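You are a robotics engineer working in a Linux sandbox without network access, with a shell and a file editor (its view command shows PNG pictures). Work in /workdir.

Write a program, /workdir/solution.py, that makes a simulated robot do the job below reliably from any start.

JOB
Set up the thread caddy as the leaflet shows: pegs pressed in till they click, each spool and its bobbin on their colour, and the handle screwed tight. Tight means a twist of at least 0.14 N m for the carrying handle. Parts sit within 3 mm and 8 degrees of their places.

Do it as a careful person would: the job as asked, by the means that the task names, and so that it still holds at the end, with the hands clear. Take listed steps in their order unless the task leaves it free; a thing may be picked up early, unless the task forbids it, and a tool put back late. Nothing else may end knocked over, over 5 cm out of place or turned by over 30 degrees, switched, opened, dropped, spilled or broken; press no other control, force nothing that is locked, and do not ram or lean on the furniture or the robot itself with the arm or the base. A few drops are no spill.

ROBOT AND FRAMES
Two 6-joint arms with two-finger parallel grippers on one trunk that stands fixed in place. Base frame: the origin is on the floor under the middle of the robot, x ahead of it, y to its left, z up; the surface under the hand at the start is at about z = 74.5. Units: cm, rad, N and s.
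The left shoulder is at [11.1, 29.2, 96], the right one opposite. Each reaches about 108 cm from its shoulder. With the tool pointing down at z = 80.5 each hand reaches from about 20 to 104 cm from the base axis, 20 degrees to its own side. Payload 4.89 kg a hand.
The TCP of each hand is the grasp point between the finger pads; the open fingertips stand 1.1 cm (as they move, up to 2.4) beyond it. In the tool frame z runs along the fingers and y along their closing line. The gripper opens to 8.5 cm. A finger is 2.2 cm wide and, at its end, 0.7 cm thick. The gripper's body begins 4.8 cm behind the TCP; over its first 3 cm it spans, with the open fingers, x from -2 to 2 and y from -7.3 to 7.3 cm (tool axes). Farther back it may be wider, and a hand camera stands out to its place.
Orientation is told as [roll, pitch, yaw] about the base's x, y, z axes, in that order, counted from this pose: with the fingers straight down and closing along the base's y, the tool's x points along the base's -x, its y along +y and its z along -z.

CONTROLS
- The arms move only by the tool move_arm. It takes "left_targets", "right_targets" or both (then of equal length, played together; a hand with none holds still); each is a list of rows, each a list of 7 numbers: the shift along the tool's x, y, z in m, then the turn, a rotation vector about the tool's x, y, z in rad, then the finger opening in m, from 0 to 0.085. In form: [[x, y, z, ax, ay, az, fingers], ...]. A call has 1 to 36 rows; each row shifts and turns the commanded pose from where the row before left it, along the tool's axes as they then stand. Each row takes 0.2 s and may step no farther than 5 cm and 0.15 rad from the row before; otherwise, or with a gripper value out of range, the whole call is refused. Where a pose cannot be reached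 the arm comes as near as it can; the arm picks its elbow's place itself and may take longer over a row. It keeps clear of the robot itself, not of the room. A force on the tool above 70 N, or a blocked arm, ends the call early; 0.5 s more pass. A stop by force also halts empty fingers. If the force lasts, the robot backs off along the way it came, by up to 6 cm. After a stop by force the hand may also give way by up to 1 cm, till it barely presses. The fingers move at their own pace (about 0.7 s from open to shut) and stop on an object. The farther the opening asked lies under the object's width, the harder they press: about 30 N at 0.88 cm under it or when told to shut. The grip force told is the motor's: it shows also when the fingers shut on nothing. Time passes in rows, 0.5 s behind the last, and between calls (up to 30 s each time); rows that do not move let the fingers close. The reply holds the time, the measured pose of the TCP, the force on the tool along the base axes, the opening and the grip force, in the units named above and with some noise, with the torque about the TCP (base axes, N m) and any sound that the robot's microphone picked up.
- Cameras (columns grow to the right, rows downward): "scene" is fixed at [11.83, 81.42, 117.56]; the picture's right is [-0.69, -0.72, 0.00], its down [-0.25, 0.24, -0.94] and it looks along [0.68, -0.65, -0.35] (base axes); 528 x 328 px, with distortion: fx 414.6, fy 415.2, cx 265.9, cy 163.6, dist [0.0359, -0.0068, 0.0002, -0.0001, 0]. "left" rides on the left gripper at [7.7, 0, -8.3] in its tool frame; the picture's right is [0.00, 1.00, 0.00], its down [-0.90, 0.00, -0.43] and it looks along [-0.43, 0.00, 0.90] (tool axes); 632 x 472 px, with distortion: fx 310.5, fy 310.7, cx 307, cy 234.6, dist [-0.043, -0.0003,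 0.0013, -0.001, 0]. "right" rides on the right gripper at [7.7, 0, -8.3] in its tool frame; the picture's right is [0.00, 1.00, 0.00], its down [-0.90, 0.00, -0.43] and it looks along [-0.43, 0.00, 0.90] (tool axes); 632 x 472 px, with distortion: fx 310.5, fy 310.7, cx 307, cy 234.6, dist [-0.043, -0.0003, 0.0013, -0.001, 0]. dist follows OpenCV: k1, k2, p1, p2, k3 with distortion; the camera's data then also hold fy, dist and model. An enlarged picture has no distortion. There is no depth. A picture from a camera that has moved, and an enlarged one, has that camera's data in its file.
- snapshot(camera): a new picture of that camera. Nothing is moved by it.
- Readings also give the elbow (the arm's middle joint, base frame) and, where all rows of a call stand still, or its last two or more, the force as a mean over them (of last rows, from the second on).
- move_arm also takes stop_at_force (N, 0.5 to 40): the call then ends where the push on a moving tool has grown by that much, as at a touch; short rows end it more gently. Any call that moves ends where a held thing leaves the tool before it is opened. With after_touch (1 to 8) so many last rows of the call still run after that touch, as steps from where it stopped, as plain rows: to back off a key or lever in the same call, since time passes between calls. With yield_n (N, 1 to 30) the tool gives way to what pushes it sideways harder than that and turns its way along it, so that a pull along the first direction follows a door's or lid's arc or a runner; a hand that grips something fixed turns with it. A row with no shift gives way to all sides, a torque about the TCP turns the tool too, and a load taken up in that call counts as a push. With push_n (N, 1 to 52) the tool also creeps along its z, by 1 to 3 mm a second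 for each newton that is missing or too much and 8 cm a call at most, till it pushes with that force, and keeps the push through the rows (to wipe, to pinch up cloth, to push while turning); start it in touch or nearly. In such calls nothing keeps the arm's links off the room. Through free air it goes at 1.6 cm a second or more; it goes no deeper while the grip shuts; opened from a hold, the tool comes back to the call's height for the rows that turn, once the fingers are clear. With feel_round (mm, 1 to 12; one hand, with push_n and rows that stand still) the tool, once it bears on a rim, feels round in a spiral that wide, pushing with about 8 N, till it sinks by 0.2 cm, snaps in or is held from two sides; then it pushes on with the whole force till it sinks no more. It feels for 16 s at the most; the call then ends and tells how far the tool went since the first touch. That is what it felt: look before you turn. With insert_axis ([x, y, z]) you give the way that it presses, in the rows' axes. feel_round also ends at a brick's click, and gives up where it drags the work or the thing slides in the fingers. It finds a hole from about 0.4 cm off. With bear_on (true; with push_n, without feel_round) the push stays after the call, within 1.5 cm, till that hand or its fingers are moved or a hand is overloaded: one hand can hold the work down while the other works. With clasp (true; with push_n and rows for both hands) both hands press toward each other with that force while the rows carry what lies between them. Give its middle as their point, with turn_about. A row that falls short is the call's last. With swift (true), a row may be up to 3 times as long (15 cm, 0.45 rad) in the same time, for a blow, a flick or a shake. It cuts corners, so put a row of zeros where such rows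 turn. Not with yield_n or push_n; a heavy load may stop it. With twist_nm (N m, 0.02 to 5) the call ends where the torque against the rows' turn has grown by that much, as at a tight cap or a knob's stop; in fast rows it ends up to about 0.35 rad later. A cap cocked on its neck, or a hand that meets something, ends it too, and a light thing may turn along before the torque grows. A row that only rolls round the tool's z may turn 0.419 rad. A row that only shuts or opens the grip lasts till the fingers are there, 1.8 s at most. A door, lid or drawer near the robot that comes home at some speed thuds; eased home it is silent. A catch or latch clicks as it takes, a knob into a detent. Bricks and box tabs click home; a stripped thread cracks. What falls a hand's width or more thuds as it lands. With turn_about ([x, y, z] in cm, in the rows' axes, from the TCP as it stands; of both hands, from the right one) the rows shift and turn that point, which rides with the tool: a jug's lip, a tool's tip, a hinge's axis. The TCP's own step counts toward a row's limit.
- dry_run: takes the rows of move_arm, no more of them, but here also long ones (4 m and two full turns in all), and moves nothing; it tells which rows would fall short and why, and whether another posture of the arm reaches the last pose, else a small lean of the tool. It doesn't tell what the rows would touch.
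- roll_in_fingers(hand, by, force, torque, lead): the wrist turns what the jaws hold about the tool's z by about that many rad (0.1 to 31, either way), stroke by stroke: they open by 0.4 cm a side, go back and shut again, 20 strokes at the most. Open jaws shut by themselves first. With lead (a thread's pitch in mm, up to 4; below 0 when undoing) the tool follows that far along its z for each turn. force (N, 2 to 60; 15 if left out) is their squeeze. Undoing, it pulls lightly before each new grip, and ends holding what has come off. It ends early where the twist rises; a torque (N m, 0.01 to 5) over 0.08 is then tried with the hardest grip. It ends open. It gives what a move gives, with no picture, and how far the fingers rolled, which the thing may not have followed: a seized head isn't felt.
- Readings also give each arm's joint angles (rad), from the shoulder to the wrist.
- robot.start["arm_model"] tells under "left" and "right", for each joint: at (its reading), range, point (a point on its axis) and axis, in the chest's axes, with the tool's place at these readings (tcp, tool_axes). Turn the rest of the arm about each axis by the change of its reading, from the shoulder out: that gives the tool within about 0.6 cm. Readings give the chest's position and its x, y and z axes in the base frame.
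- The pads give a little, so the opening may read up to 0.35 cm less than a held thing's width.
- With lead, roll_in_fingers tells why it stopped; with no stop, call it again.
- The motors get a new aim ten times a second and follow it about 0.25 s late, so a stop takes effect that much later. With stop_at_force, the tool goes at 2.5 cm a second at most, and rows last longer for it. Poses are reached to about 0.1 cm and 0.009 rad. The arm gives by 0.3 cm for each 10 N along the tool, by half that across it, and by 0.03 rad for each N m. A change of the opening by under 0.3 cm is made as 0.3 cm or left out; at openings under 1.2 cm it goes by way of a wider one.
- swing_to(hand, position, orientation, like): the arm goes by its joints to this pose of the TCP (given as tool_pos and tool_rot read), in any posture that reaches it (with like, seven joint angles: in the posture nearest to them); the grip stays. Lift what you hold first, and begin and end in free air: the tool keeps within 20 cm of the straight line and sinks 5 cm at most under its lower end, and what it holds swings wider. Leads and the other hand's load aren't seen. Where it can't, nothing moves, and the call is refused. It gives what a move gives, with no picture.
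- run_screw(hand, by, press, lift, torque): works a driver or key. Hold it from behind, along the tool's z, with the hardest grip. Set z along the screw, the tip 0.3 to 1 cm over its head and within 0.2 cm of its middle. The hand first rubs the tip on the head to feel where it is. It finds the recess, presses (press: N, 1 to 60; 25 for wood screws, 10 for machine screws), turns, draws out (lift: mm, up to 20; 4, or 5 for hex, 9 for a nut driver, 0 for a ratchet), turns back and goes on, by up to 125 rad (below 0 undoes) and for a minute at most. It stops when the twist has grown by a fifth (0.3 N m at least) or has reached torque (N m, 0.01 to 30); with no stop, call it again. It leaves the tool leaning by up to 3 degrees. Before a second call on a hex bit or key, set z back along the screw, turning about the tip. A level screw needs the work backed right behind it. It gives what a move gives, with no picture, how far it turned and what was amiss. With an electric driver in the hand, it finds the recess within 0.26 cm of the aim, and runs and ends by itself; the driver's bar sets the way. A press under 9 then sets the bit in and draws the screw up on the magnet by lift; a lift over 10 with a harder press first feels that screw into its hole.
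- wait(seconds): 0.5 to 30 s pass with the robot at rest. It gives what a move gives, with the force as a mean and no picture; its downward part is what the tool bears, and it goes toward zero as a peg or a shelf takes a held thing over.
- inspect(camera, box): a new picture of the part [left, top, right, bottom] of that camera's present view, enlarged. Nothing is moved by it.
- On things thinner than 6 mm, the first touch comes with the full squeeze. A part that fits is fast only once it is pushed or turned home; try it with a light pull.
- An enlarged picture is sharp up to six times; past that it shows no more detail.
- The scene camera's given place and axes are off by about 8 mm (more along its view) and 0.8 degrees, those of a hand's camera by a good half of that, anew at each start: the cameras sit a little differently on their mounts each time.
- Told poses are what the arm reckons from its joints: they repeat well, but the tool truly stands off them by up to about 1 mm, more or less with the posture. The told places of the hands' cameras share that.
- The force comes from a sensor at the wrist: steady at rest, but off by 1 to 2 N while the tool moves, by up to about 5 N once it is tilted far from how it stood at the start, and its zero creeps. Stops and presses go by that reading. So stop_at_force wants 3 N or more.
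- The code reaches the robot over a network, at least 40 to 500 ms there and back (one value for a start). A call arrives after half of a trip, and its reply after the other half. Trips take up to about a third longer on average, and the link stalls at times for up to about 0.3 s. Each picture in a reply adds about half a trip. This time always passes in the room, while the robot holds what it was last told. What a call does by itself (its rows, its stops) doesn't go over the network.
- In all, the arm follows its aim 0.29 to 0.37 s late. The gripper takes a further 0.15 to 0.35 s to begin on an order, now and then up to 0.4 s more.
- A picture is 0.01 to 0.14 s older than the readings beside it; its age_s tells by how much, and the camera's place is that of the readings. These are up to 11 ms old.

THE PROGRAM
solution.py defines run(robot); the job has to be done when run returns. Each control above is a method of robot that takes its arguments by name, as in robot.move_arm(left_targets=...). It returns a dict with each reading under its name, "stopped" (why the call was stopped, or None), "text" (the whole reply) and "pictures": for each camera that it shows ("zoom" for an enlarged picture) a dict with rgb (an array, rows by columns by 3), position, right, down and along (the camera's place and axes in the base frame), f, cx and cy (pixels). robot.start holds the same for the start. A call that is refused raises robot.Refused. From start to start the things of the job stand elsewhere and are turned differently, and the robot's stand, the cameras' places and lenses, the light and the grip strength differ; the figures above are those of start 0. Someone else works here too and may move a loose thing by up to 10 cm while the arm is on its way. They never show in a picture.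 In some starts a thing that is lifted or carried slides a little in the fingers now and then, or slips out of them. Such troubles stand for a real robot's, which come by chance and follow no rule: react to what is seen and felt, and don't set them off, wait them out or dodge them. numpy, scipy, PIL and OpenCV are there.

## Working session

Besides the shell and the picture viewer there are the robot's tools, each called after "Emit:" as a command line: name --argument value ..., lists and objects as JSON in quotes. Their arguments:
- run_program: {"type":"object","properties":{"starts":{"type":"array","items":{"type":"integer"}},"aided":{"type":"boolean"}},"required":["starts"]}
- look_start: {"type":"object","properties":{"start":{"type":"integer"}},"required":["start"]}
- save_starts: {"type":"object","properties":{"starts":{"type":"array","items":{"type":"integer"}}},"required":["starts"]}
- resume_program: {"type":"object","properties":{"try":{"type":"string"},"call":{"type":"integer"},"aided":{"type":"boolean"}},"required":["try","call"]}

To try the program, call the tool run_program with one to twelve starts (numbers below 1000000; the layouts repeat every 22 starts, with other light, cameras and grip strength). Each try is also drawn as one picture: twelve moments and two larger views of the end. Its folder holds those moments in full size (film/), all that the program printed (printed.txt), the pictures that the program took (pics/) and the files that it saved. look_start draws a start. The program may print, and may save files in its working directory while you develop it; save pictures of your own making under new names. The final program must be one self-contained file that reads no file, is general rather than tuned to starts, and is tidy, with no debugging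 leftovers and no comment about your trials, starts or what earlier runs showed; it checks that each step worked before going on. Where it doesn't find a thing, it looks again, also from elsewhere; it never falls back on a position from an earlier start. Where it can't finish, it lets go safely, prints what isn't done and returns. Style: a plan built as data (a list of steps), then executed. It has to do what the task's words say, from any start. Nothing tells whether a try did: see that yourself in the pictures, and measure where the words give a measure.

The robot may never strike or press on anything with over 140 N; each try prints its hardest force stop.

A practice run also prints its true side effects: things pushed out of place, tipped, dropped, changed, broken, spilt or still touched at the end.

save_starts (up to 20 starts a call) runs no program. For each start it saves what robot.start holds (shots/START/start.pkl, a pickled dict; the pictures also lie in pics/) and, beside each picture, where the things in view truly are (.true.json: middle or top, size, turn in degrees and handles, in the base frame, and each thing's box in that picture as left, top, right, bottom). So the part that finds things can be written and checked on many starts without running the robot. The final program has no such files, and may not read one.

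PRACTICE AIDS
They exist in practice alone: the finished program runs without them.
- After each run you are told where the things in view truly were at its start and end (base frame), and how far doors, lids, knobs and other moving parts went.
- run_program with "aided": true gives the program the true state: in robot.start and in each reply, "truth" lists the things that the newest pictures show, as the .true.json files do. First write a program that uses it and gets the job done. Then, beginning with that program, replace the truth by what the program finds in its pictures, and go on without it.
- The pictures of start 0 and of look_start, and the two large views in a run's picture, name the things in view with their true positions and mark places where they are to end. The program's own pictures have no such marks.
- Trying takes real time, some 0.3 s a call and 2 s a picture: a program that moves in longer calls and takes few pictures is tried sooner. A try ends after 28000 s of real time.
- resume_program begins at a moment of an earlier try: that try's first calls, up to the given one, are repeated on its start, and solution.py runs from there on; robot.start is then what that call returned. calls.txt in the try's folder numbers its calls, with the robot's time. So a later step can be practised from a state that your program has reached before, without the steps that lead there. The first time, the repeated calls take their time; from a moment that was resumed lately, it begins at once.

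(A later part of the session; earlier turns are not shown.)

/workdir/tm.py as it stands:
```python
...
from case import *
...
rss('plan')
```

```bash
cd /workdir && cat src/e_arm.py src/f_scene.py
```

```text
# ---------------------------------------------------------------- arms

TOOL_DOWN = np.diag([-1.0, 1.0, -1.0])
CAMERA_PLACE = np.array([7.7, 0, -8.3])
WIDE_OPEN = 8.5
LOWER_BALL = unit(Box((-1, 1), (-1, 1), (-1, 0.01)).surface(0.25)[0])


@dataclass
class Pose:
    place: np.ndarray
    axes: np.ndarray

    def shifted(self, shift):
        return Pose(self.place + shift, self.axes)

    @property
    def yaw(self):
        return float(np.arctan2(-self.axes[0, 1], self.axes[1, 1]))


def tool_axes(yaw, lean):
    """The tool with a level closing line. A positive lean points the fingers away from the camera's side."""
    return turn(yaw * Z) @ turn(-lean * Y) @ TOOL_DOWN


def fingertip(gap):
    """How far the fingertips stand beyond the TCP at this opening."""
    return float(np.sqrt(5.75 ** 2 - (gap / 2 - 0.55) ** 2) - 3.3)


def hand_shape(gap):
    return _hand_shape(round(float(gap) * 20) / 20)


@functools.lru_cache(maxsize=None)
def _hand_shape(gap):
    half, tip = gap / 2, fingertip(gap)
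    blocks = [Box((-2, 2), (-3, 3), (-8.5, -4.8)), Box((-5.4, 3.6), (-3.6, 3.6), (-14, -8)),
              Box((3.6, 9.7), (-1.4, 1.4), (-12, -9.3)), Box((6.9, 9.5), (-1.4, 1.4), (-9.3, -8.4))]
    for side in (-1, 1):
        def finger(width, inner, outer, back, front):
            blocks.append(Box((-width, width), (side * inner, side * outer), (tip - back, tip - front)))
        finger(1.1, half, half + 0.75, 3.75, 0)
        finger(0.9, half + 0.7, half + 1.4, 4.2, 0.65)
        finger(2.0, half, half + 1.4, 6, 3.9)
        for k in range(3):
            finger(1.4, half, np.interp(k, (-0.7, 2), (half + 3.2, 7.3)), 11 if k == 2 else 5.4 + 1.3 * k, 4.1 + 1.3 * k)
    return Shape(*blocks)


class Arm:
    """One arm: its readings, its reach, its camera and its plain moves."""

    def __init__(self, robot, side):
        self.robot, self.side = robot, side
        self.sign = 1 if side == "left" else -1
        self.mount, self.white = np.zeros(6), np.ones(3)
        model = robot.start["arm_model"][side]
        points, axes = np.array(model["point"]), np.array(model["axis"])
        self.root = points[0] + robot.start["chest position"]
        self.span = sum(np.linalg.norm(np.cross(points[b] - points[a], axes[1])) for a, b in ((1, 3), (3, 4)))
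        self.sideways = (model["tcp"] - points[0]) @ axes[1]
        self.wrist_link = abs((points[6] - points[5]) @ axes[5])
        self.tool_length = abs((model["tcp"] - points[5]) @ axes[6])
        self.camera = View(robot.start["pictures"][side])
        self.read(robot.start)
        self.camera_axes = self.pose.axes.T @ self.camera.told_axes
        self.opening, self.load, self.load_gap = WIDE_OPEN, None, 0.0
        self.park = Pose(np.array([42, 52 * self.sign, 110.0]), TOOL_DOWN)

    def read(self, reply):
        tilt = Rotation.from_euler("xyz", reply[f"{self.side}_tool_rot"]).as_matrix()
        self.pose = Pose(np.array(reply[f"{self.side}_tool_pos"], float), tilt @ TOOL_DOWN)
        self.gap = reply[f"{self.side}_finger_gap"]
        self.force = np.array(reply[f"{self.side}_ft_force"], float)
        self.moment = np.array(reply[f"{self.side}_moment"], float)
        return reply

    def posture(self, pose):
        """For a pose: the spare reach, the wrist's roll and side bend, the arm's heading and its two wrist joints."""
        tool = pose.axes[:, 2]
        wrist = pose.place - self.tool_length * tool
        out = wrist - self.root
        heading = np.arctan2(out[1], out[0]) - np.arcsin(np.clip(self.sideways / np.hypot(*out[:2]), -1, 1))
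        across = np.array([-np.sin(heading), np.cos(heading), 0])
        link = unit(np.cross(tool, across))
        inner = wrist - self.wrist_link * link
        spare = self.span - np.linalg.norm(np.cross(inner - self.root, across))
        roll = np.arctan2(np.cross(pose.axes[:, 0], -link) @ tool, pose.axes[:, 0] @ -link)
        return spare, roll, np.arcsin(abs(tool @ across)), heading, (wrist, inner, inner - self.sideways * across)

    def reaches(self, pose, spare=1.5):
        left, roll, bend, _, _ = self.posture(pose)
        return spare < left < 55 and abs(roll) < 2.9 and bend < 1.2 and self.sign * pose.place[1] > -35

    def drawn_in(self, pose):
        """The pose, brought toward the shoulder as far as is needed to reach it."""
        for _ in range(4):
            short = 1.0 - self.posture(pose)[0]
            if short > 0:
                pose = pose.shifted((short + 0.1) * unit((self.root - pose.place + self.tool_length * pose.axes[:, 2]) * [1, 1, 0]))
        return pose

    def bulk(self, pose, gap):
        """Points on the hand and round the joints of the wrist."""
        joints = (pose.place - 18 * pose.axes[:, 2], *self.posture(pose)[4])
        return np.concatenate([self.hand(pose, gap).points(0.35)]
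                              + [joint + radius * LOWER_BALL for joint, radius in zip(joints, (5.5, 6.5, 6.5, 6.5))])

    def between(self, a, b, pace, swivel=0.14):
        """Poses from a to b along a straight line, turning the way that the wrist's range allows."""
        (_, roll_a, _, heading_a, _), (_, roll_b, _, heading_b, _) = self.posture(a), self.posture(b)
        allowed = roll_b - roll_a + heading_b - heading_a
        yaw = allowed + wrapped(b.yaw - a.yaw - allowed)
        rest = Rotation.from_matrix(turn(-yaw * Z) @ b.axes @ a.axes.T).as_rotvec()
        count = int(np.ceil(max(np.linalg.norm(b.place - a.place) / pace,
                                np.linalg.norm(rest + yaw * Z) / swivel, 1e-3)))
        return [Pose(a.place + t * (b.place - a.place), turn(t * yaw * Z) @ turn(t * rest) @ a.axes)
                for t in np.arange(1, count + 1) / count]

    def play(self, rows, **options):
        rows = [[float(x) for x in row] + [self.opening / 100] for row in rows]
        reply = self.read(self.robot.move_arm(**{f"{self.side}_targets": rows}, **options))
        if self.load and self.gap < self.load_gap - 0.35:
            self.load = None
            raise Lost("it has slipped out of the fingers")
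        return reply

    def move(self, *goals, pace=4.0, **options):
        """Passes through the goals in straight lines. Gives the last reply, which tells of any stop."""
        path = [self.pose]
        for goal in goals:
            path += self.between(path[-1], goal, pace)
        rows = [np.r_[(b.place - a.place) @ a.axes / 100, Rotation.from_matrix(a.axes.T @ b.axes).as_rotvec()]
                for a, b in zip(path, path[1:])]
        for first in range(0, len(rows), 36):
            reply = self.play(rows[first:first + 36], **options)
            if reply["stopped"]:
                break
        return reply

    def set_fingers(self, opening):
        self.opening = float(np.clip(opening, 0, WIDE_OPEN))
        return self.play([np.zeros(6)] * 3)

    def hand(self, pose=None, gap=None):
        pose = pose or self.pose
        return Body(hand_shape(self.gap if gap is None else gap), pose.place, pose.axes)

    def jaws(self):
        """The fingers and the space between them."""
        half = self.gap / 2 + 0.7
        return Body(Shape(Box((-1, 1), (-half, half), (-4.8, fingertip(self.gap) - 0.2))), self.pose.place, self.pose.axes)

    def take(self, body):
        """Notes that the hand holds this body."""
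        self.load = replace(body, place=(body.place - self.pose.place) @ self.pose.axes, axes=self.pose.axes.T @ body.axes)
        self.load_gap = self.gap

    def held(self, pose=None):
        pose = pose or self.pose
        return replace(self.load, place=pose.place + pose.axes @ self.load.place, axes=pose.axes @ self.load.axes)

    def slack(self):
        """How far the load could slide down and still hang in the fingers."""
        return float(np.clip(self.held().points(0.5)[:, 2].max() - self.hand().points(0.35)[:, 2].min(), 0.5, 5.5))

    def pose_to_put(self, target):
        """The nearest pose that has the load where the target is."""
        axes = swing(self.held().axis, target.axis) @ self.pose.axes
        return Pose(target.place - axes @ self.load.place, axes)

    def camera_at(self, pose, gap=None):
        """What the camera's view would be at this pose, without a picture."""
        view = copy.copy(self.camera)
        view.told_eye, view.told_axes = pose.place + pose.axes @ CAMERA_PLACE, pose.axes @ self.camera_axes
        view.blockers = [self.hand(pose, gap)]
        view.remount(self.mount)
        return view

    def picture(self, target=None, width=None):
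        """A new picture: the whole view, or an enlarged one that is so wide at the target."""
        if target is None:
            taken = self.robot.snapshot(camera=self.side)["pictures"][self.side]
        else:
            camera = self.camera_at(self.pose)
            half = np.minimum(width / camera.pixel_size(target), camera.size[0]) * camera.size / camera.size[0] / 2
            centre = np.clip(camera.project(target), half, camera.size - half)
            box = [int(round(x)) for x in np.r_[centre - half, centre + half]]
            taken = self.robot.inspect(camera=self.side, box=box)["pictures"]["zoom"]
        return View(taken, self.mount, [self.hand()], self.white)

    def aimed_at(self, target, yaw, slant, distance, above_axis=0.1):
        """The pose from which the camera sees the target at this slant from straight down."""
        axes = tool_axes(yaw, slant + above_axis - angle_between(self.camera_axes[:, 2], Z))
        eye = target - distance * (turn(yaw * Z) @ [np.sin(slant), 0, -np.cos(slant)])
        return Pose(eye - axes @ CAMERA_PLACE, axes)


# ---------------------------------------------------------------- what is known of the table

@dataclass(frozen=True, eq=False)
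class Step:
    """One part to put in: its seat in the caddy's frame, how it is made fast, and how proud it stands till then."""

    kind: Kind
    colour: str
    seat: np.ndarray
    finish: str = ""
    proud: float = 0.0

    @property
    def name(self):
        return f"peg of the {self.colour} hole" if self.kind.name == "peg" else f"{self.colour} {self.kind.name}".strip()

    @property
    def thread(self):
        return self.colour if self.kind.paint == "thread" else ""


class Scene:
    """The ground, the caddy, the rack, the loose parts as last seen, and the steps that are done."""

    def __init__(self, steps, caddy):
        self.steps, self.caddy = steps, caddy
        self.ground = self.rack = self._footing = None
        self.loose, self.done = {}, []

    def seated(self, step, proud=0.0, caddy=None):
        caddy = caddy or self.caddy
        return Body(step.kind.shape, caddy.to_base(step.seat + proud * Z), caddy.axes, step.thread)

    def on_seat(self, step, body):
        """How high a part stands over its seat if it is upright and in line with it, else None."""
        body = head_up(body) if step.kind.reversible else body
        off = body.place - self.seated(step).place
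        if np.hypot(*off[:2]) < 0.3 and body.axis[2] > np.cos(0.13) and -0.3 < off[2] < max(step.kind.entry - 0.5, step.proud + 0.3):
            return float(off[2])
        return None

    def fixtures(self):
        return [self.caddy] + [self.rack] * (self.rack is not None)

    def parts(self, but=None):
        return ([self.seated(step) for step in self.done if step is not but]
                + [body for step, body in self.loose.items() if step is not but])

    def bodies(self, but=None):
        return self.fixtures() + self.parts(but)

    def footing(self):
        """The relief of all that a part may rest on."""
        key = [np.round(np.r_[body.place * 4, body.yaw * 60]).tolist() for body in self.fixtures()]
        if self._footing is None or self._footing[0] != key:
            self._footing = key, self.ground.plus(self.fixtures())
        return self._footing[1]

    def relief(self, but=None):
        return self.footing().plus(self.parts(but))

    def expected(self, step):
        """Where to look first for a part: where it was, on its seat, and for a peg in the rack."""
        places = [self.loose[step]] if step in self.loose else []
        places += [self.seated(step, proud) for proud in {0.0, step.proud} if self.ground and step in self.loose]
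        if step.kind.name == "peg" and self.rack:
            holes = sorted(self.rack.to_base(RACK_HOLES), key=lambda hole: -self.caddy.to_local(hole)[1])
            places += [Body(PEG, hole) for hole in holes]
        return places

    def read(self, views):
        """Finds the loose parts in pictures of the whole table. Gives the steps whose parts don't show."""
        found = {}
        wanted = [step for kind in KINDS.values() for step in self.steps if step.kind is kind and step not in self.done]

        def known():
            return [self.seated(step) for step in self.done] + list(found.values())

        for step in wanted:
            for guess in self.expected(step):
                others = self.fixtures() + known()
                body, sureness = find_near(guess, views, others, self.footing(), 1.2)
                if sureness > SURE - 0.1 and not clashes(body, known()):
                    found[step] = body
                    break
        for step in wanted:
            if step not in found:
                body, sureness = find_part(step.kind, step.thread, views, self.fixtures(), known(), self.footing())
                if sureness > SEEN:
                    found[step] = body
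        self.loose = found
        return [step for step in wanted if step not in found]
```

```bash
cd /workdir && cat src/g_planning.py src/z_plan.py x_log.py
```

```text
# ---------------------------------------------------------------- planning a part's way

# A plan's cost grows with the tool's tilt, with a poor grip and with too little room (in cells of the relief).
ROOM_COSTS = {8: 0, 6: 0.1, 4: 0.4, 3: 0.9, 2: 2, 1: 5, 0: np.inf}
PICK_MARGINS, PUT_MARGINS = ((2.7, 0), (1.5, 0), (0.9, 0)), ((1.4, 0), (0.7, 0.4))
STEEPEST, SEAT_WEIGHT, DETOUR, COSTLIEST = 1.1, 3, 2.0, 11
RISE = 7.5


@dataclass(eq=False)
class Hold:
    """The tool's pose in the frame of the part that it holds."""

    place: np.ndarray
    axes: np.ndarray
    lean: float
    width: float
    cost: float

    def on(self, body):
        return Pose(body.to_base(self.place), body.axes @ self.axes)


@dataclass
class Reach:
    """A part as a hand meets it, with the opening that the fingers have beside it."""

    cost: float
    body: Body = None
    opening: float = 0.0


@dataclass
class Transfer:
    arm: Arm
    hold: Hold
    pick: Reach
    put: Reach
    cost: float
    to_seat: bool = False


@functools.lru_cache(maxsize=None)
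def holds(kind):
    """All the ways to hold a part with the closing line across its axis."""
    found = []
    for (height, width, reach, cost), lean, offset in itertools.product(
            kind.grips, np.pi / 20 * np.arange(-20, 20), (0, -0.5, 0.5)):
        axes = tool_axes(0, lean)
        place = height * Z + axes @ [offset, 0, reach - fingertip(width)]
        points = (kind.shape.surface(0.25)[0] - place) @ axes
        if not hand_shape(width + 0.5).contains(points - 0.5 * Z).any():
            found.append(Hold(place, axes, lean, width, cost + abs(offset)))
    return found


def turns_true(hold):
    """Whether a hold has the handle by its knob and in line with the tool."""
    return hold.lean == 0 and abs(hold.place[0]) < 0.1 and hold.width > 3


def tilt_of(direction):
    return angle_between(direction, Z)


def tilt_cost(tilt):
    return 1.5 * tilt + 2 * tilt ** 2 if tilt < STEEPEST else np.inf


def turned_over(body):
    return body.moved(np.zeros(3), turn(np.pi * body.axes[:, 1]), body.to_base([0, 0, body.shape.height / 2]))


def head_up(body):
    return turned_over(body) if body.axis[2] < 0 else body


def squared(body, yaw):
    """The same round part with its y axis level; if it stands upright, at this yaw."""
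    heading = np.arctan2(body.axis[1], body.axis[0]) if abs(body.axis[2]) < 0.999 else yaw
    frame = turn(heading * Z) @ turn(tilt_of(body.axis) * Y)
    return replace(body, axes=swing(frame[:, 2], body.axis) @ frame)


def spun(body, count=24):
    return [replace(body, axes=body.axes @ turn(2 * np.pi * k / count * Z)) for k in range(count)]


def swivelled(body):
    """A part that is to be put down, at each yaw that it may have."""
    if body.axis[2] > 0.99:
        return spun(body)
    return [turned.moved(np.zeros(3), turn(np.pi * k / 6 * Z)) for turned in spun(body, 2) for k in range(12)]


def best_reach(arm, hold, bodies, around, limit, with_part=None, weight=1):
    """The cheapest way for this hold to meet one of the bodies, coming straight down, or None.

    The relief around is all but the part itself; a part that is to be picked up is in the second relief too.
    """
    options = []
    for body in bodies:
        pose = hold.on(body)
        cost = weight * tilt_cost(tilt_of(-pose.axes[:, 2]))
        if cost < limit and arm.reaches(pose) and arm.reaches(pose.shifted(RISE * Z), 1.0):
            spare, roll = arm.posture(pose)[:2]
            options.append((cost + 0.05 * roll ** 2 + 0.1 * max(5 - spare, 0), body, pose))
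    best = Reach(limit)
    for cost, body, pose in sorted(options, key=lambda option: option[0]):
        if cost >= best.cost:
            break
        shut = ROOM_COSTS[around.room(arm.bulk(pose, hold.width))]
        width, margins = (hold.width, PICK_MARGINS) if with_part else (2 * body.shape.radius, PUT_MARGINS)
        for margin, penalty in margins:
            if cost + shut + penalty < best.cost:
                opened = ROOM_COSTS[(with_part or around).room(arm.bulk(pose, width + margin))]
                if cost + max(shut, opened) + penalty < best.cost:
                    best = Reach(cost + max(shut, opened) + penalty, body, width + margin)
    return best if best.body else None


class Picks:
    """The ways in which the arms can take a part that lies there, worked out as they are asked for."""

    def __init__(self, kind, body, around):
        self.kind, self.around, self.with_part = kind, around, around.plus([body])
        ends = [body, turned_over(body)] if kind.reversible else [body]
        self.ends = [spun(squared(end, around.frame.yaw)) for end in ends]
        self._reaches = {}

    def reach(self, arm, hold, end):
        key = arm, hold, end
        if key not in self._reaches:
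            self._reaches[key] = best_reach(arm, hold, self.ends[end], self.around, COSTLIEST, self.with_part)
        return self._reaches[key]

    def transfer(self, arms, target, limit, step=None):
        """The cheapest way to bring the part to the target, which with a step is that step's seat; or None."""
        weight = SEAT_WEIGHT if step else 1
        options = []
        for hold, (end, bodies) in itertools.product(holds(self.kind), enumerate(self.ends)):
            if step and step.finish == "screw" and not turns_true(hold):
                continue
            taking, giving = (tilt_cost(abs(abs(hold.lean) - tilt_of(body.axis))) for body in (bodies[0], target))
            options.append((hold.cost + taking + weight * giving, weight * giving, hold, end))
        around, targets, best = self.around.cleared(target), swivelled(target), None
        for least, giving, hold, end in sorted(options, key=lambda option: option[0]):
            for arm in arms:
                pick = least < limit and self.reach(arm, hold, end)
                if pick and hold.cost + pick.cost + giving < limit:
                    put = best_reach(arm, hold, targets, around, limit - hold.cost - pick.cost, weight=weight)
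                    if put:
                        best = Transfer(arm, hold, pick, put, hold.cost + pick.cost + put.cost, bool(step))
                        limit = best.cost - 0.05
        return best


def free_spots(relief, near, count):
    """Places on the mat with much room round them, not far from the given points."""
    free = (np.abs(relief.heights - MAT_Z) < 0.05).astype(np.uint8)
    room = cv2.distanceTransform(free, cv2.DIST_L2, 5)[::7, ::7].ravel() * relief.CELL
    places = relief.grid(MAT_Z)[::7, ::7].reshape(-1, 3)
    scores = np.minimum(room, 8) - 0.06 * sum(np.linalg.norm((places - point)[:, :2], axis=1) for point in near)
    spots = []
    for index in np.argsort(-scores):
        if room[index] > 3.5 and all(np.linalg.norm(places[index] - spot) > 7 for spot in spots):
            spots.append(places[index])
            if len(spots) == count:
                break
    return spots


def laid_down(kind, spot, relief):
    """A part lying on its side at a spot."""
    ways = [Body(kind.shape, np.zeros(3), turn(tilt * Y)) for tilt in np.pi / 2 + 0.01 * np.arange(-10, 11)]
    body = min(ways, key=lambda way: way.middle[2] - way.points()[:, 2].min())
    return relief.rested(body.moved(spot - body.middle))


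def plan_transfer(scene, step, arms, all_arms):
    """The next move of a step's part: to its seat, or else to a spot from where that is easier. None if there is none."""
    kind, body, seat = step.kind, scene.loose[step], scene.seated(step, step.proud)
    around = scene.relief(but=step)
    picks = Picks(kind, body, around)
    best = picks.transfer(arms, seat, COSTLIEST, step)
    limit = best.cost if best else 2 * COSTLIEST
    spots = free_spots(around, [seat.place, body.middle], 6) if limit > DETOUR + 0.5 else []
    for spot in spots if kind.name != "peg" else []:
        standing = Body(kind.shape, spot, scene.caddy.axes, step.thread)
        first = picks.transfer(arms, standing, min(limit - DETOUR, COSTLIEST))
        second = first and Picks(kind, standing, around).transfer(all_arms, seat, limit - DETOUR - first.cost, step)
        if second:
            best, limit = first, first.cost + DETOUR + second.cost - 0.5
    for spot in spots if limit > COSTLIEST and body.axis[2] < 0.9 else []:
        first = picks.transfer(arms, laid_down(kind, spot, around), COSTLIEST)
        if first and first.cost + DETOUR + 7 < limit:
            return first
    return best


def viewpoints(arm, body, others, relief):
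    """Two poses from which the camera sees a body well, from different sides."""
    heading = arm.posture(Pose(body.middle, TOOL_DOWN))[3]
    points, options = thinned(body.points(0.5), 40), []
    for swivel, slant in itertools.product(0.45 * np.arange(-5, 6), (0.3, 0.55, 0.8)):
        for distance in (20, 25, 31):
            pose = arm.aimed_at(body.middle, heading + swivel, slant, distance)
            if arm.reaches(pose, 2) and relief.depth(arm.bulk(pose, arm.opening), 1.2) < -1.5:
                view = arm.camera_at(pose)
                cost = 3 * hidden(points, view.eye, others).mean() + 0.06 * swivel ** 2 + abs(slant - 0.55) + 0.04 * distance
                options.append((cost, view.eye - body.middle, pose))
                break
    if len(options) < 2:
        raise Trouble("no place to look from")
    pair = min(itertools.combinations(options, 2),
               key=lambda two: two[0][0] + two[1][0] + 3 * max(0.7 - angle_between(two[0][1], two[1][1]), 0))
    return sorted((option[2] for option in pair), key=lambda pose: np.linalg.norm(pose.axes - arm.pose.axes))


# ---------------------------------------------------------------- the leaflet's steps

PLAN = (
    [Step(KINDS["peg"], colour, hole - KINDS["peg"].entry * Z, "press", 0.49) for colour, hole in HOLES.items()]
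    + [Step(KINDS["spool"], colour, hole) for colour, hole in HOLES.items()]
    + [Step(KINDS["bobbin"], colour, hole + SPOOL.height * Z) for colour, hole in HOLES.items()]
    + [Step(KINDS["pincushion"], "", BIG_RING), Step(KINDS["thimble"], "", POST),
       Step(KINDS["tape measure"], "", SMALL_RING), Step(KINDS["handle"], "", STUD, "screw", 0.5)]
)


def run(robot):
    worker = Worker(robot, PLAN)
    worker.prepare()
    for step in PLAN:
        worker.do(step)
    worker.park()
# dev-only instrumentation
import pickle, time, traceback, sys
np.set_printoptions(precision=2, suppress=True, linewidth=170)
_L = dict(n=0, truth={}, w=None, step=None, t0=time.time(), views=[], fits=[], clock=0)
_log = open('log.txt', 'w')
def L(*a): print(f"{_L['clock']:.0f}s", *a, file=_log, flush=True)
def _dump(v): 
    d = {k: x for k, x in v.__dict__.items() if k not in ('_maps', 'blockers')}; d['rgb'] = cv2.imencode('.jpg', v.rgb, [1, 97])[1]; return d
class _R:
    def __init__(s, r): s.r = r; s.start = r.start; s.Refused = r.Refused
    def __getattr__(s, name):
        f = getattr(s.r, name)
        def g(**k):
            rep = f(**k); _L['n'] += 1; _L['clock'] = rep.get('clock', _L['clock'])
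            for t in rep.get('truth') or []: _L['truth'][t['name']] = t
            if name not in ('inspect', 'snapshot'):
                extra = [l for l in rep['text'].splitlines() if not l.startswith(('left', 'right', 'chest', 'clock', 'stopped'))]
                opts = {a[:6]: b for a, b in k.items() if 'targets' not in a and a != 'insert_axis'}
                st = rep['stopped'] or ''
                if 'force on the tool changed' in st: st = 'TOUCH'
                if st or extra or set(opts) - {'stop_a'}:
                    sd = _L['w'].arm.side
                    L('   call', _L['n'], name[:4], opts, 'z', rep[sd + '_tool_pos'][2], 'F', np.array(rep[sd + '_ft_force']).round(1), 'Mz', rep[sd + '_moment'][2], 'gap', rep[sd + '_finger_gap'], st[:150], ' / '.join(extra)[:300])
            return rep
        return g
def _err(step, body):
    c = [t for n, t in _L['truth'].items() if step.kind.name.split()[0] in n and step.thread in n]
    if not c: return ''
    m = body.to_base([0, 0, body.shape.height / 2]); t = min(c, key=lambda t: np.linalg.norm(m - t['centre']))
    if step.kind.name == 'peg' and np.linalg.norm((m - t['centre'])[:2]) > 2: return ''
    return f"err{m - t['centre']} tilt {np.degrees(tilt_of(head_up(body).axis)):.1f}/{t.get('tilt')}"
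def _wrap(cls, name, before=None, after=None):
    f = getattr(cls, name)
    def g(s, *a, **k):
        b = before(s, *a, **k) if before else None
        try: r = f(s, *a, **k)
        except Trouble as e:
            if not hasattr(e, 'told'):
                e.told = 1; L('TROUBLE in', name, 'call', _L['n'], e)
                if _L['views']: _shot('trouble', _L['views'][-1], [x for x in [_L['w'].arm.load and _L['w'].arm.held(), _L['w'].scene and _L['w'].scene.loose.get(_L['step'])] if x])
            raise
        if after: after(s, r, b, *a, **k)
        return r
    setattr(cls, name, g)
def _pic(s, v, b, *a, **k):
    v.tag = _L['n']; v.hand = (s.pose.place, s.pose.axes, s.gap); _L['views'].append(v)
    for o in _L['views'][:-60]: o._maps.clear()
_wrap(Arm, 'picture', None, _pic)
def _shot(name, view, bodies):
    im = view.rgb.copy()
    for b in bodies:
        P, _ = seen_edges(b, view, [o for o in bodies if o is not b], .15)
        for u in view.project(P): cv2.circle(im, (int(round(u[0] * 8)), int(round(u[1] * 8))), 6, (0, 255, 255), -1, cv2.LINE_AA, 3)
    cv2.imwrite(f"{view.tag:04d}_{name}.jpg", im[..., ::-1])
def _b(b): return None if b is None else ([k for k, x in globals().items() if x is b.shape][0], b.place, b.axes, b.colour)
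def _case(name, views, body, others, **more):
    pickle.dump(dict(views=[_dump(v) for v in views], body=_b(body), others=[_b(o) for o in others], truth=dict(_L['truth']), step=_L['step'] and PLAN.index(_L['step']), **more), open(f"{views[-1].tag:04d}_{name}.pkl", 'wb'))
def _state(s):
    c = s.scene
    return dict(n=_L['n'], caddy=_b(c.caddy), rack=_b(c.rack), heights=cv2.imencode('.png', np.round((c.ground.heights - TABLE_Z) * 100).astype(np.uint16))[1], limits=c.ground.limits, frame=_b(c.ground.frame), loose={PLAN.index(k): _b(x) for k, x in c.loose.items()}, done=[PLAN.index(k) for k in c.done], arm=s.arm.side,
                arms=[dict(mount=a.mount, white=a.white, opening=a.opening, pose=(a.pose.place, a.pose.axes), gap=a.gap) for a in s.arms])
def _do(s, step, *a):
    _L['step'] = step; L('==', step.name, f"call {_L['n']} real {time.time() - _L['t0']:.0f}"); pickle.dump(_state(s), open(f"state{PLAN.index(step):02d}.pkl", 'wb'))
_wrap(Worker, 'do', _do)
_wrap(Worker, 'calibrate', None, lambda s, r, b, arm: L('mount', arm.side, arm.mount.round(3), s.scene.caddy.place))
def _surv(s, r, b, *a):
    def bad(st):
        if st not in s.scene.loose: return 'MISSING'
        e = _err(st, s.scene.loose[st]); return e if e and np.abs(np.array(e[4:e.index(']')].split(), float)).max() > .3 else ''
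    L('survey', len(_L['views']) - b, 'pics', ' | '.join(f"{st.name} {bad(st)}" for st in s.steps if st not in s.scene.done and bad(st)))
    _case('survey', _L['views'][b:], s.scene.caddy, s.scene.bodies()[1:], state=_state(s))
_wrap(Worker, 'survey', lambda s, *a: len(_L['views']), _surv)
def _look(s, r, b, step, *a):
    body = s.scene.loose[step]; L(' look', s.arm.side[0], 'moved', body.middle - b.middle, _err(step, body), f"e {evidence(body, r, s.scene.bodies(but=step)):.2f}")
    for v in r: _shot('look', v, [body])
    _case('look', r, body, s.scene.bodies(but=step), state=_state(s))
_wrap(Worker, 'look', lambda s, step, *a: s.scene.loose[step], _look)
def _there(s, r, b, step, body):
    v, o = _L['views'][-1], s.scene.bodies(but=step); seen, _ = fit(body, [v], o, (0.1, 0.1, 0.05, 0.02, 0.02, 0.02), narrowing(0.2)); L(f' there e {evidence(seen, [v], o):.2f}', seen.middle - body.middle); _case('there', [v], body, o)
_wrap(Worker, 'still_there', None, _there)
def _fetch(s, t, b, step, *a):
    p = t.hold.on(t.pick.body); q = t.hold.on(t.put.body)
    L(' fetched', f"{t.arm.side[0]}{'' if t.to_seat else '>up' if t.put.body.axis[2] > .9 else '>lie'}[{t.cost:.1f} h{t.hold.cost:.1f} p{t.pick.cost:.1f}/{tilt_of(-p.axes[:, 2]):.1f} q{t.put.cost:.1f}/{tilt_of(-q.axes[:, 2]):.1f}] lean {t.hold.lean:.2f} gap {s.arm.gap}")
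_wrap(Worker, 'fetch', None, _fetch)
_find_held = find_held
def find_held(b, view, others, jaws, slack):
    frame = jaws.axes; _case('load', [view], b, others, frame=frame, slack=slack)
    h, sup = _find_held(b, view, others, jaws, slack)
    L(' load', view.tag, 'shift(tool)', (h.middle - b.middle) @ frame, 'turn', (np.cross(b.axis, h.axis) @ frame).round(3).tolist()[:2], f"sup {sup:.2f}", _err(_L['step'], h)); _shot('load', view, [h])
    return h, sup
_find_caddy_near = find_caddy_near
def find_caddy_near(b, views, others):
    c, sup = _find_caddy_near(b, views, others); p = _L['step'].seat if _L['step'] else np.zeros(3)
    L(' caddy', c.to_base(p) - b.to_base(p), f"yaw {c.yaw - b.yaw:.3f} sup {sup:.2f}"); return c, sup
_wrap(Worker, 'seat', None, lambda s, r, b, step, t: L(' seated, off', s.arm.held().place - s.scene.seated(step).place))
def _conf(s, r, b, step):
    v = _L['views'][-1]; L(' done', _err(step, s.scene.seated(step))); _shot('done', v, [s.scene.seated(step)])
_wrap(Worker, 'confirm', None, _conf)
for _n in ('travel', 'go', 'lower', 'refit_load', 'refit_caddy', 'press', 'screw', 'set_down', 'attempt', 'withdraw'): _wrap(Worker, _n)
_wrap(Worker, 'put_aside', lambda s, step: L(' put aside'))
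_wrap(Worker, '__init__', lambda s, *a: _L.__setitem__('w', s))
_run = run
def run(robot):
    try: _run(_R(robot))
    except Exception:
        print(traceback.format_exc()[-300:] if not isinstance(sys.exc_info()[1], Trouble) else sys.exc_info()[1]); L(traceback.format_exc())
    w = _L['w']; print('done', len(w.scene.done) if w.scene else None, f"real {time.time() - _L['t0']:.0f} cpu {time.process_time():.0f}")
```

```bash
cd /workdir && cat src/h_worker.py
```

```text
# ---------------------------------------------------------------- doing the work

TRIES = 7
STILL = [np.zeros(6)] * 6
# The handle's thread, and the twists in N m that are aimed at and put up with; the job asks for 0.14.
PITCH, TWIST_AIM, TWIST_LEAST = 0.11, 0.23, 0.17


class Worker:
    """Carries out the steps with whichever arm suits, while the other one waits at its park."""

    def __init__(self, robot, steps):
        self.robot, self.steps = robot, steps
        self.arms = [Arm(robot, side) for side in ("left", "right")]
        self.arm, self.scene = self.arms[0], None
        self.surveyed_for = None

    # Getting about

    def ready_arms(self):
        return sorted(self.arms, key=lambda arm: arm is not self.arm)

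    def use(self, arm):
        if arm is not self.arm:
            self.park()
            self.arm = arm

    def park(self):
        self.travel(self.arm.park)

    def go(self, *goals, **options):
        """A move that has to end at its goal."""
        arm = self.arm
        reply = arm.move(*goals, **options)
        if not reply["stopped"] and np.linalg.norm(arm.pose.place - goals[-1].place) > 0.3:
            reply = arm.move(goals[-1], **options)
        if reply["stopped"] or np.linalg.norm(arm.pose.place - goals[-1].place) > 0.8:
            arm.play(STILL)
            raise Trouble(f"a move fell short ({reply['stopped']})")

    def travel(self, goal, carried=None):
        """Goes up, over and down to the goal, no higher than it takes to keep the hand and a sliding load clear."""
        arm, start = self.arm, self.arm.pose
        relief = self.scene.relief(but=carried) if self.scene and self.scene.ground else None
        gap, slack = (arm.gap, arm.slack()) if arm.load else (max(arm.gap, arm.opening), 0)

        def clear(pose):
            points = [arm.bulk(pose, gap)] + ([arm.held(pose).points(0.5) - slack * Z] if arm.load else [])
            return relief.depth(np.concatenate(points), 1.2) < -0.9 if relief else pose.place[2] > 99

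        for level in np.arange(min(start.place[2], goal.place[2]), 116, 1.5):
            ends = [pose.shifted(max(level - pose.place[2], 0) * Z) for pose in (start, goal)]
            way = [arm.drawn_in(pose) for pose in ends[:1] + arm.between(*ends, 3.8, 0.13)]
            if all(clear(pose) for pose in way[::-1]):
                return self.go(*way, goal)
        raise Trouble("no clear way for the arm")

    def lower(self, goal, force=5, pace=0.5):
        """Goes to the goal gently. Tells whether it got there without touching anything."""
        stopped = self.arm.move(goal, pace=pace, stop_at_force=force)["stopped"]
        if stopped and self.arm.load:
            self.arm.play(STILL[:3])
        return not stopped

    def push(self, force, **options):
        """Presses straight down. Gives the reply."""
        return self.arm.play(STILL, push_n=force, insert_axis=(-Z @ self.arm.pose.axes).tolist(), **options)

    def rise(self, height=RISE):
        self.go(self.arm.drawn_in(self.arm.pose.shifted(height * Z)), pace=2)

    # Seeing

    def find_caddy(self):
        """A first, rough place of the caddy, from the start's pictures or from above the table."""
        seen = None
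        for arm in self.arms:
            picture = self.robot.start["pictures"][arm.side]
            seen = seen or spot_caddy(View(picture, blockers=[arm.hand()], white=guess_white(picture["rgb"])))
        for self.arm in self.arms:
            self.park()
        for (x, y), arm in zip(((62, 0), (62, 15), (62, -15), (52, 0), (70, -8), (70, 8), (52, -25), (52, 25)),
                               itertools.cycle(self.arms[::-1])):
            if seen:
                break
            self.use(arm)
            self.travel(Pose(np.array([x, y, 108.0]), TOOL_DOWN))
            view = arm.picture()
            view.white = guess_white(view.rgb)
            seen = spot_caddy(view)
        if not seen:
            raise Trouble("the caddy is not to be seen")
        self.scene = Scene(self.steps, seen)

    def calibrate(self, arm):
        """Learns how an arm's camera sits and what its white is, from views of the caddy."""
        self.use(arm)
        for distance in (15, 17, 20):
            caddy = self.scene.caddy
            target = caddy.to_base([-4, 3 * arm.sign, 3])
            heading = arm.posture(Pose(target, TOOL_DOWN))[3]
            for lean in np.arange(0.05, 0.9, 0.05):
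                axes = tool_axes(heading, lean)
                middle = Pose(target - distance * axes[:, 2], axes)
                if arm.reaches(middle, 3):
                    break
            poses = [Pose(middle.place, axes @ turn(roll * Z)) for roll in (1.3, 0, -1.3)]
            poses.append(Pose(middle.place + caddy.axes @ [-5, 9 * arm.sign, 5], tool_axes(caddy.yaw, lean)))
            self.travel(Pose(np.r_[(middle.place - 6 * caddy.axes[:, 0])[:2], 101], poses[0].axes))
            arm.mount, views = np.zeros(6), []
            for pose in poses:
                self.go(pose)
                views.append(arm.picture())
            arm.white = np.median([guess_white(view.rgb) for view in views], 0)
            for view in views:
                view.white = arm.white
            sightings = [(view, seen) for view, seen in zip(views, map(spot_caddy, views)) if seen]
            if len(sightings) >= 3:
                arm.mount, self.scene.caddy, error = solve_mount(sightings)
                if error < 0.08:
                    return
        raise Trouble(f"the {arm.side} camera can't be set by the caddy")

    def scan(self, swivel=0.0):
        """Pictures of the whole table, each place from two sides, by both arms in turn."""
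        frame, views = self.scene.ground.frame if self.scene.ground else self.scene.caddy, []
        for arm in self.ready_arms():
            self.use(arm)
            arm.opening = WIDE_OPEN
            for x, y, aside in ((0, 14, 36), (-18, 14, 36), (-18, 40, 14), (0, 40, 14)):
                target = frame.to_base([x, y * arm.sign, 0])
                poses = [arm.aimed_at(target, frame.yaw + swivel * arm.sign, slant, 40, 0.21) for slant in np.arange(0.45, 1, 0.05)]
                pose = next((pose for pose in poses if arm.reaches(pose)), None)
                if pose:
                    self.travel(pose)
                    views += [arm.picture(target, 40), arm.picture(frame.to_base([x, aside * arm.sign, 0]), 40)]
        return views

    def survey(self, needed):
        """Looks over the table, from other sides too while a needed part doesn't show."""
        scene, views = self.scene, []
        for swivel in (0.0, -0.9, 0.7):
            views += self.scan(swivel)
            scene.ground = scene.ground or map_ground(scene.caddy, views)
            self.refit_caddy(sorted(views, key=lambda view: -view.frames(scene.caddy.points(0.5)).mean())[:3], [])
            scene.rack = find_rack(scene.caddy, views, scene.ground) or scene.rack
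            if not any(step in needed for step in scene.read(views)):
                break

    def look(self, step, first=True):
        """Fixes a part's place from two near views, and checks its neighbours in them."""
        scene, arm = self.scene, self.arm
        body, others, views = scene.loose[step], scene.bodies(but=step), []
        for pose, width in zip(viewpoints(arm, body, others, scene.relief()), (28, 16)):
            self.travel(pose)
            views.append(arm.picture(body.middle, width))
        body, sureness = find_near(body, views, others, scene.footing())
        if sureness < SURE - 0.1:
            anew = find_part(step.kind, step.thread, views, scene.fixtures(), scene.parts(but=step), scene.footing())
            body, sureness = max((body, sureness), anew, key=lambda found: found[1])
        if sureness < SEEN:
            raise Lost("it is not where it was")
        moved, scene.loose[step] = np.linalg.norm(body.middle - scene.loose[step].middle), body
        if moved > 2 and first:
            return self.look(step, False)
        for other, seen in scene.loose.items() if self.surveyed_for is not step else ():
            around = scene.bodies(but=other)
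            seeing = [view for view in views if view.shows(thinned(seen.points(0.5), 40), around).mean() > 0.8]
            if other is not step and seeing and find_near(seen, seeing, around, scene.footing())[1] < 0.35:
                raise Lost(f"the {other.name} is not where it was")
        return views

    def still_there(self, step, body):
        """Checks in a picture that a part is where the hand is about to take it."""
        view, others = self.arm.picture(body.middle, 14), self.scene.bodies(but=step)
        seen, _ = fit(body, [view], others, (0.1, 0.1, 0.05, 0.02, 0.02, 0.02), narrowing(0.2))
        if evidence(seen, [view], others) < 0.3:
            raise Lost("it has been moved")

    def refit_caddy(self, views, others):
        seated = [self.scene.seated(step) for step in self.scene.done]
        caddy, support = find_caddy_near(self.scene.caddy, views, others + seated)
        if support < 0.35:
            raise Lost("the caddy is not where it was")
        self.scene.caddy = caddy

    def refit_load(self, step, floor):
        """Checks in a picture how the hand holds its load, which hangs free above this level. Gives the picture."""
        arm, held = self.arm, self.arm.held()
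        view = arm.picture(held.to_base([0, 0, step.kind.shape.height / 4]), 18)
        slack = np.clip(held.points(0.5)[:, 2].min() - floor, 0, arm.slack())
        body, support = find_held(held, view, self.scene.bodies(but=step), arm.jaws(), slack)
        if support < 0.3:
            raise Lost("it is not in the fingers as it should be")
        arm.take(body)
        return view

    # Handling

    def fetch(self, step):
        """Plans a part's next move on fresh pictures, and picks it up for that."""
        scene = self.scene
        transfer = plan_transfer(scene, step, self.ready_arms(), self.arms)
        for arm in sorted(self.arms, key=lambda arm: arm is not (transfer.arm if transfer else self.arm)):
            self.use(arm)
            self.look(step)
            transfer = plan_transfer(scene, step, [arm], self.arms)
            if transfer:
                break
        else:
            raise Trouble("there is no way to take it")
        body, hold = transfer.pick.body, transfer.hold
        arm.opening = transfer.pick.opening
        self.travel(hold.on(body).shifted(RISE * Z))
        self.still_there(step, body)
        if not self.lower(hold.on(body)) and arm.pose.place[2] > hold.on(body).place[2] + 0.15:
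            raise Lost("the fingers met something on their way")
        self.still_there(step, body)
        arm.set_fingers(hold.width - 0.9)
        if not -0.45 < arm.gap - hold.width < 0.35:
            arm.set_fingers(transfer.pick.opening)
            raise Lost("the fingers did not get it")
        arm.take(body.moved(-((body.middle - arm.pose.place) @ arm.pose.axes[:, 1]) * arm.pose.axes[:, 1]))
        self.rise()
        return transfer

    def let_go(self, step, opening):
        self.scene.loose[step], self.arm.load = self.arm.held(), None
        self.arm.set_fingers(opening)
        self.rise(max(self.scene.loose[step].points(0.5)[:, 2].max() + 3 - self.arm.pose.place[2], RISE))

    def set_down(self, step, transfer):
        """Puts the load on a free spot."""
        arm, target = self.arm, transfer.put.body
        self.travel(arm.drawn_in(transfer.hold.on(target).shifted((1 + arm.slack()) * Z)), step)
        self.refit_load(step, MAT_Z)
        goal = arm.pose_to_put(target)
        if self.lower(goal.shifted(0.8 * Z)):
            self.lower(goal.shifted(-0.6 * Z), 3.5, 0.12)
        self.let_go(step, transfer.put.opening)

    def put_aside(self, step):
        """Lowers the load onto the mat just as it is held, and lets go."""
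        arm, relief = self.arm, self.scene.relief(but=step)
        opening = 2 * step.kind.shape.radius + 2
        for spot in free_spots(relief, [arm.pose.place], 15):
            low = Pose(spot, arm.pose.axes)
            low = low.shifted((relief.depth(arm.bulk(low, opening), 0.6) + 0.2) * Z)
            high = low.shifted((step.kind.shape.size + 1) * Z)
            if low.place[2] < MAT_Z + 4 and arm.reaches(low) and arm.reaches(high):
                self.travel(high, step)
                self.lower(low, 3.5, 0.2)
                break
        self.let_go(step, opening)

    def line_up(self, step):
        """The pose that puts the load on its seat, from a picture of both."""
        view = self.refit_load(step, self.scene.seated(step, step.kind.entry).place[2])
        self.refit_caddy([view], [self.arm.held()])
        return self.arm.pose_to_put(self.scene.seated(step, step.proud))

    def seat(self, step, transfer):
        """Lowers the load onto its seat. Where it lands on the rim it feels its way in, or looks and tries again."""
        arm, planned = self.arm, transfer.hold.on(transfer.put.body)
        entry = step.kind.entry - step.proud
        self.travel(arm.drawn_in(planned.shifted((entry + 1 + arm.slack()) * Z)), step)
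        goal = self.line_up(step)
        if not self.lower(goal.shifted((entry + 1) * Z)):
            self.rise(1.5)

        def short():
            return arm.pose.place[2] - goal.place[2]

        for width in (2, 3, 5, 5):
            goal = self.line_up(step)
            if self.lower(goal.shifted((entry + 0.4) * Z), 4, 0.25):
                self.lower(goal.shifted((min(planned.place[2] - goal.place[2], 0) - 0.5) * Z), 7, 0.12)
            if 0.3 < short() < entry + 0.3:
                self.push(10, feel_round=width)
            if -0.35 < short() < entry - min(0.55, 0.6 * entry):
                if short() > 0.3:
                    self.lower(arm.pose.shifted(-(short() + 0.3) * Z), 8, 0.12)
                return
            slid = short() - np.clip(short(), 0, entry)
            if abs(slid) > 0.3:
                arm.take(arm.held().moved(-slid * Z))
            self.rise(entry + 1 - np.clip(short(), 0, entry))
        raise Trouble("it does not go onto its seat")

    def over(self, step, holds):
        """Turns to the arm that can have the first of these holds on a seated part. Gives the pose for that."""
        around = self.scene.relief(but=step)
        for hold, arm in itertools.product(holds, self.ready_arms()):
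            reach = best_reach(arm, hold, spun(self.scene.seated(step)), around, COSTLIEST)
            if reach:
                self.use(arm)
                return hold.on(reach.body)
        raise Trouble("it is out of reach")

    def press(self, step):
        """Presses a peg home with the shut fingertips."""
        scene = self.scene
        top = PEG.height * Z
        pushes = [Hold(top - fingertip(0) * tool_axes(0, lean)[:, 2], tool_axes(0, lean), lean, 0, 0) for lean in 0.08 * np.arange(7)]
        goal, arm = self.over(step, pushes), self.arm
        arm.opening = 0
        self.travel(goal.shifted(3 * Z))
        arm.set_fingers(0)
        self.lower(goal.shifted(-0.3 * Z), 5, 0.25)
        clicked = any("snap" in self.push(force)["text"] for force in (20, 32, 42, 52))
        proud = arm.pose.place[2] - goal.place[2]
        self.rise(4)
        if not clicked and abs(proud) > 0.2:
            raise Trouble("it does not click in")

    def return_to(self, step):
        """Sets the open fingers round the knob of a handle that is on its stud."""
        goal = self.over(step, [hold for hold in holds(step.kind) if turns_true(hold)])
        self.arm.opening = 2 * step.kind.shape.radius + 1.5
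        self.travel(goal.shifted(RISE * Z))
        if not self.lower(goal.shifted(step.proud * Z)):
            raise Lost("the fingers met something on their way")

    def screw(self, step):
        """Runs the handle, which the fingers are at, down its stud until it binds, and tightens it."""
        arm, scene = self.arm, self.scene
        scene.loose[step], arm.load = scene.seated(step, step.proud), None
        square = Pose(np.r_[scene.seated(step).place[:2], arm.pose.place[2]], tool_axes(arm.pose.yaw, 0))
        for turns in range(1, 9):
            reply = arm.read(self.robot.roll_in_fingers(hand=arm.side, by=2 * np.pi, torque=0.12, lead=10 * PITCH))
            arm.opening = arm.gap
            self.go(square.shifted(-min(turns * PITCH, step.proud) * Z))
            if reply["stopped"] and self.tighten():
                return
        raise Trouble("it does not come tight")

    def tighten(self):
        """Turns on bit by bit with the hardest grip. Tells whether the twist, as a mean of readings, shows it tight."""
        arm, start, opening = self.arm, self.arm.pose, self.arm.opening
        free = np.mean([arm.play(STILL[:2])[f"{arm.side}_moment"][2] for _ in range(3)])
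        arm.set_fingers(0)
        twists, best = [], 0.0
        while len(twists) < 30 and best < TWIST_AIM:
            arm.play([np.r_[0, 0, 0, 0.02 * Z]] + STILL[:3])
            twists.append(arm.moment[2] - free)
            best = max(best, sum(twists[-5:]) / 5)
        arm.set_fingers(opening)
        self.go(start)
        return best > TWIST_LEAST

    def confirm(self, step):
        """Checks by eye that a part has stayed on its seat, and notes the step as done."""
        scene, others = self.scene, self.scene.bodies(but=step)
        seated = scene.seated(step)
        view = self.arm.picture(seated.middle, 16)
        body, _ = fit(seated, [view], others, (0.1, 0.1, 0.1, 0.02, 0.02, 0.001), narrowing(0.2))
        if evidence(body, [view], others) < SEEN:
            self.look(step)
            body = scene.loose[step]
        height = scene.on_seat(step, body)
        if height is None or height > max(0.25, 0.75 * step.proud):
            raise Trouble("it does not sit right")
        del scene.loose[step]
        scene.done.append(step)

    def bring(self, step):
        """Brings a part onto its seat, by way of free spots where need be. Gives the opening that lets it go there."""
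        for _ in range(4):
            transfer = self.fetch(step)
            if transfer.to_seat:
                self.seat(step, transfer)
                return transfer.put.opening
            self.set_down(step, transfer)
        raise Trouble("it does not come any nearer to its seat")

    def attempt(self, step):
        """Seats a step's part, unless it is there already, and makes it fast."""
        scene = self.scene
        if step not in scene.loose:
            raise Lost("it is not to be seen")
        height = scene.on_seat(step, scene.loose[step])
        there = height is not None and (height < 0.25 or step.finish)
        if step.finish == "screw":
            self.return_to(step) if there else self.bring(step)
            self.screw(step)
            self.rise()
        elif not there:
            self.let_go(step, self.bring(step))
        if step.finish == "press":
            self.press(step)
        self.confirm(step)

    def withdraw(self, step):
        """Gets the hand empty and up off the table."""
        if self.arm.load:
            self.put_aside(step)
        elif self.arm.pose.place[2] < MAT_Z + 16:
            self.rise(MAT_Z + 17 - self.arm.pose.place[2])

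    def do(self, step):
        """Carries out a step. After a mishap it looks the table over and goes on from what it finds."""
        for tried in range(TRIES):
            try:
                if tried:
                    self.withdraw(step)
                    self.survey([step])
                    self.surveyed_for = step
                return self.attempt(step)
            except (Trouble, self.robot.Refused) as trouble:
                print(f"The {step.name}: {trouble}.")
        self.withdraw(step)
        raise Trouble(f"gave up on the {step.name}")

    def prepare(self):
        self.find_caddy()
        for arm in self.arms[::-1]:
            self.calibrate(arm)
        self.survey(self.steps)
```

```bash
cd /workdir && cat ed.py case.py tm.py tp.py sj.py build.py
```

```text
def sub(path, old, new):
    path='/workdir/src/'+path if not path.startswith('/') else path
    s=open(path).read(); assert s.count(old)==1, (path, old[:80], s.count(old)); open(path,'w').write(s.replace(old,new))
def func(path, name, new):
    """replace def name (at any indent) up to the next def/class/comment at the same or lower indent"""
    import re
    path='/workdir/src/'+path; L=open(path).read().split('\n')
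    idx=[i for i,l in enumerate(L) if re.match(r'\s*def '+name+r'\(',l)]; assert len(idx)==1,(name,idx)
    i=idx[0]; ind=len(L[i])-len(L[i].lstrip()); j=i+1
    while j<len(L) and (not L[j].strip() or len(L[j])-len(L[j].lstrip())>ind): j+=1
    while not L[j-1].strip(): j-=1
    L[i:j]=new.strip('\n').split('\n') if new else []; open(path,'w').write('\n'.join(L))
from sv import *
np.set_printoptions(precision=2,suppress=True,linewidth=200)
def mk(b): return None if b is None else Body(globals()[b[0]],b[1],b[2],b[3])
def case(path):
    D=pickle.load(open(glob.glob(path)[0],'rb')); V=[]
    for d in D['views']:
        v=View.__new__(View); v.__dict__.update(d); v.rgb=cv2.imdecode(d['rgb'],1); v._maps={}; v.blockers=[Body(hand_shape(v.hand[2]),v.hand[0],v.hand[1])]; V.append(v)
    D['views']=V; D['body']=mk(D['body']); D['others']=[mk(o) for o in D['others']]
    return D
class FakeRobot:
    start=pickle.load(open(sorted(glob.glob('/workdir/shots/*/start.pkl'))[0],'rb'))
def restore(S):
    """Worker from a saved state"""
    w=Worker(FakeRobot,PLAN); c=w.scene=Scene(PLAN,mk(S['caddy'])); c.rack=mk(S['rack'])
    c.ground=Relief(mk(S['frame']),(cv2.imdecode(S['heights'],-1)/100+TABLE_Z).astype(np.float32),S['limits'])
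    c.loose={PLAN[k]:mk(b) for k,b in S['loose'].items()}; c.done=[PLAN[k] for k in S['done']]
    for a,d in zip(w.arms,S['arms']):
        a.mount,a.white,a.opening,a.pose,a.gap=d['mount'],d['white'],d['opening'],Pose(*d['pose']),d['gap']
        if a.side==S['arm']: w.arm=a
    return w
import resource,time
import numpy,cv2; rss('np cv2')
from scipy.spatial.transform import Rotation; rss('scipy')
from case import *
rss('import')
D=case('runs/021_start12/004*_survey.pkl'); V=D['views']; w=restore(D['state']); c=w.scene; rss('case')
c.ground=map_ground(c.caddy,V); rss('ground')
w.refit_caddy(V[:3],[]); rss('caddy')
c.rack=find_rack(c.caddy,V,c.ground); rss('rack')
old=c.loose; c.loose={}; print(c.read(V)); rss('read'); print(max(np.linalg.norm(old[k].middle-c.loose[k].middle) for k in old))
for s in PLAN: plan_transfer(c,s,w.arms,w.arms); viewpoints(w.arm,c.loose[s],c.bodies(but=s),c.relief()) if 0 else 0; del c.loose[s]; c.done.append(s)
rss('plan')
from sv import *
import time,types,multiprocessing as mp
np.set_printoptions(precision=2,suppress=True,linewidth=200)
exec(open('src/z_plan.py').read().split('def run')[0])
def world(s):
    W=pickle.load(open(f'data/world{s}.pkl','rb')); c=Body(CADDY,*W['caddy'])
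    sc=Scene(PLAN,c); sc.ground=Relief(c,W['heights'],W['limits']); sc.rack=Body(RACK,*W['rack'])
    pegs=sorted([Body(PEG,p) for p,_ in W['pegs']],key=lambda b:-c.to_local(b.place)[1])
    for st in PLAN:
        if st.kind.name=='peg': sc.loose[st]=pegs.pop(0)
        elif (st.kind.name,st.thread) in W['found']: sc.loose[st]=Body(st.kind.shape,*W['found'][st.kind.name,st.thread],st.thread)
    rb=types.SimpleNamespace(start=W['start']); return sc,[Arm(rb,x) for x in('right','left')]
def desc(t):
    p=t.hold.on(t.pick.body); q=t.hold.on(t.put.body)
    return f"{t.arm.side[0]}{'' if t.to_seat else '>up' if t.put.body.axis[2]>.9 else '>lie'}[{t.cost:.1f} h{t.hold.cost:.1f} p{t.pick.cost:.1f}/{tilt_of(-p.axes[:,2]):.1f} q{t.put.cost:.1f}/{tilt_of(-q.axes[:,2]):.1f}]"
def one(s):
    sc,arms=world(s); out=[]; T=time.time(); costs=[]
    for st in PLAN:
        if st not in sc.loose: out.append('missing '+st.name); continue
        t0=time.time(); o=[]; worst=0
        for k in range(4):
            t=plan_transfer(sc,st,arms,arms)
            if t is None: o.append('!!NONE'); worst=99; break
            o.append(desc(t)); worst=max(worst,t.cost)
            if t.to_seat: break
            sc.loose[st]=t.put.body
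        costs.append(worst)
        if worst>2.5 or len(o)>1: out.append(f"{st.kind.name[:3]}{st.colour[:1]} "+' '.join(o)+f' {time.time()-t0:.0f}s')
        del sc.loose[st]; sc.done.append(st)
    return f"{s} {time.time()-T:.0f}s med {np.median(costs):.1f} "+' | '.join(out)
if __name__=='__main__':
    cv2.setNumThreads(1)
    with mp.Pool(2) as p:
        for r in p.imap(one,[int(a) for a in sys.argv[1:]] or range(22)): print(r,flush=True)
import sys,glob,cv2
from sheet import sheet
d=sorted(glob.glob(f'runs/{sys.argv[1]}'))[0]
fs=sorted(f for p in sys.argv[4:] for f in glob.glob(f'{d}/{p}.jpg'))
sheet([cv2.imread(f)[:,:,::-1] for f in fs],'v/s.png',int(sys.argv[2]),int(sys.argv[3]),[f.split('/')[-1][:-4] for f in fs])
import sys,glob
s=''.join(open(f).read() for f in sorted(glob.glob('/workdir/src/*.py')))
for x in sys.argv[1:]: s+='\n\n'+open(x).read()
open('/workdir/solution.py','w').write(s); compile(s,'solution.py','exec'); print(len(s.splitlines()),'lines')
```

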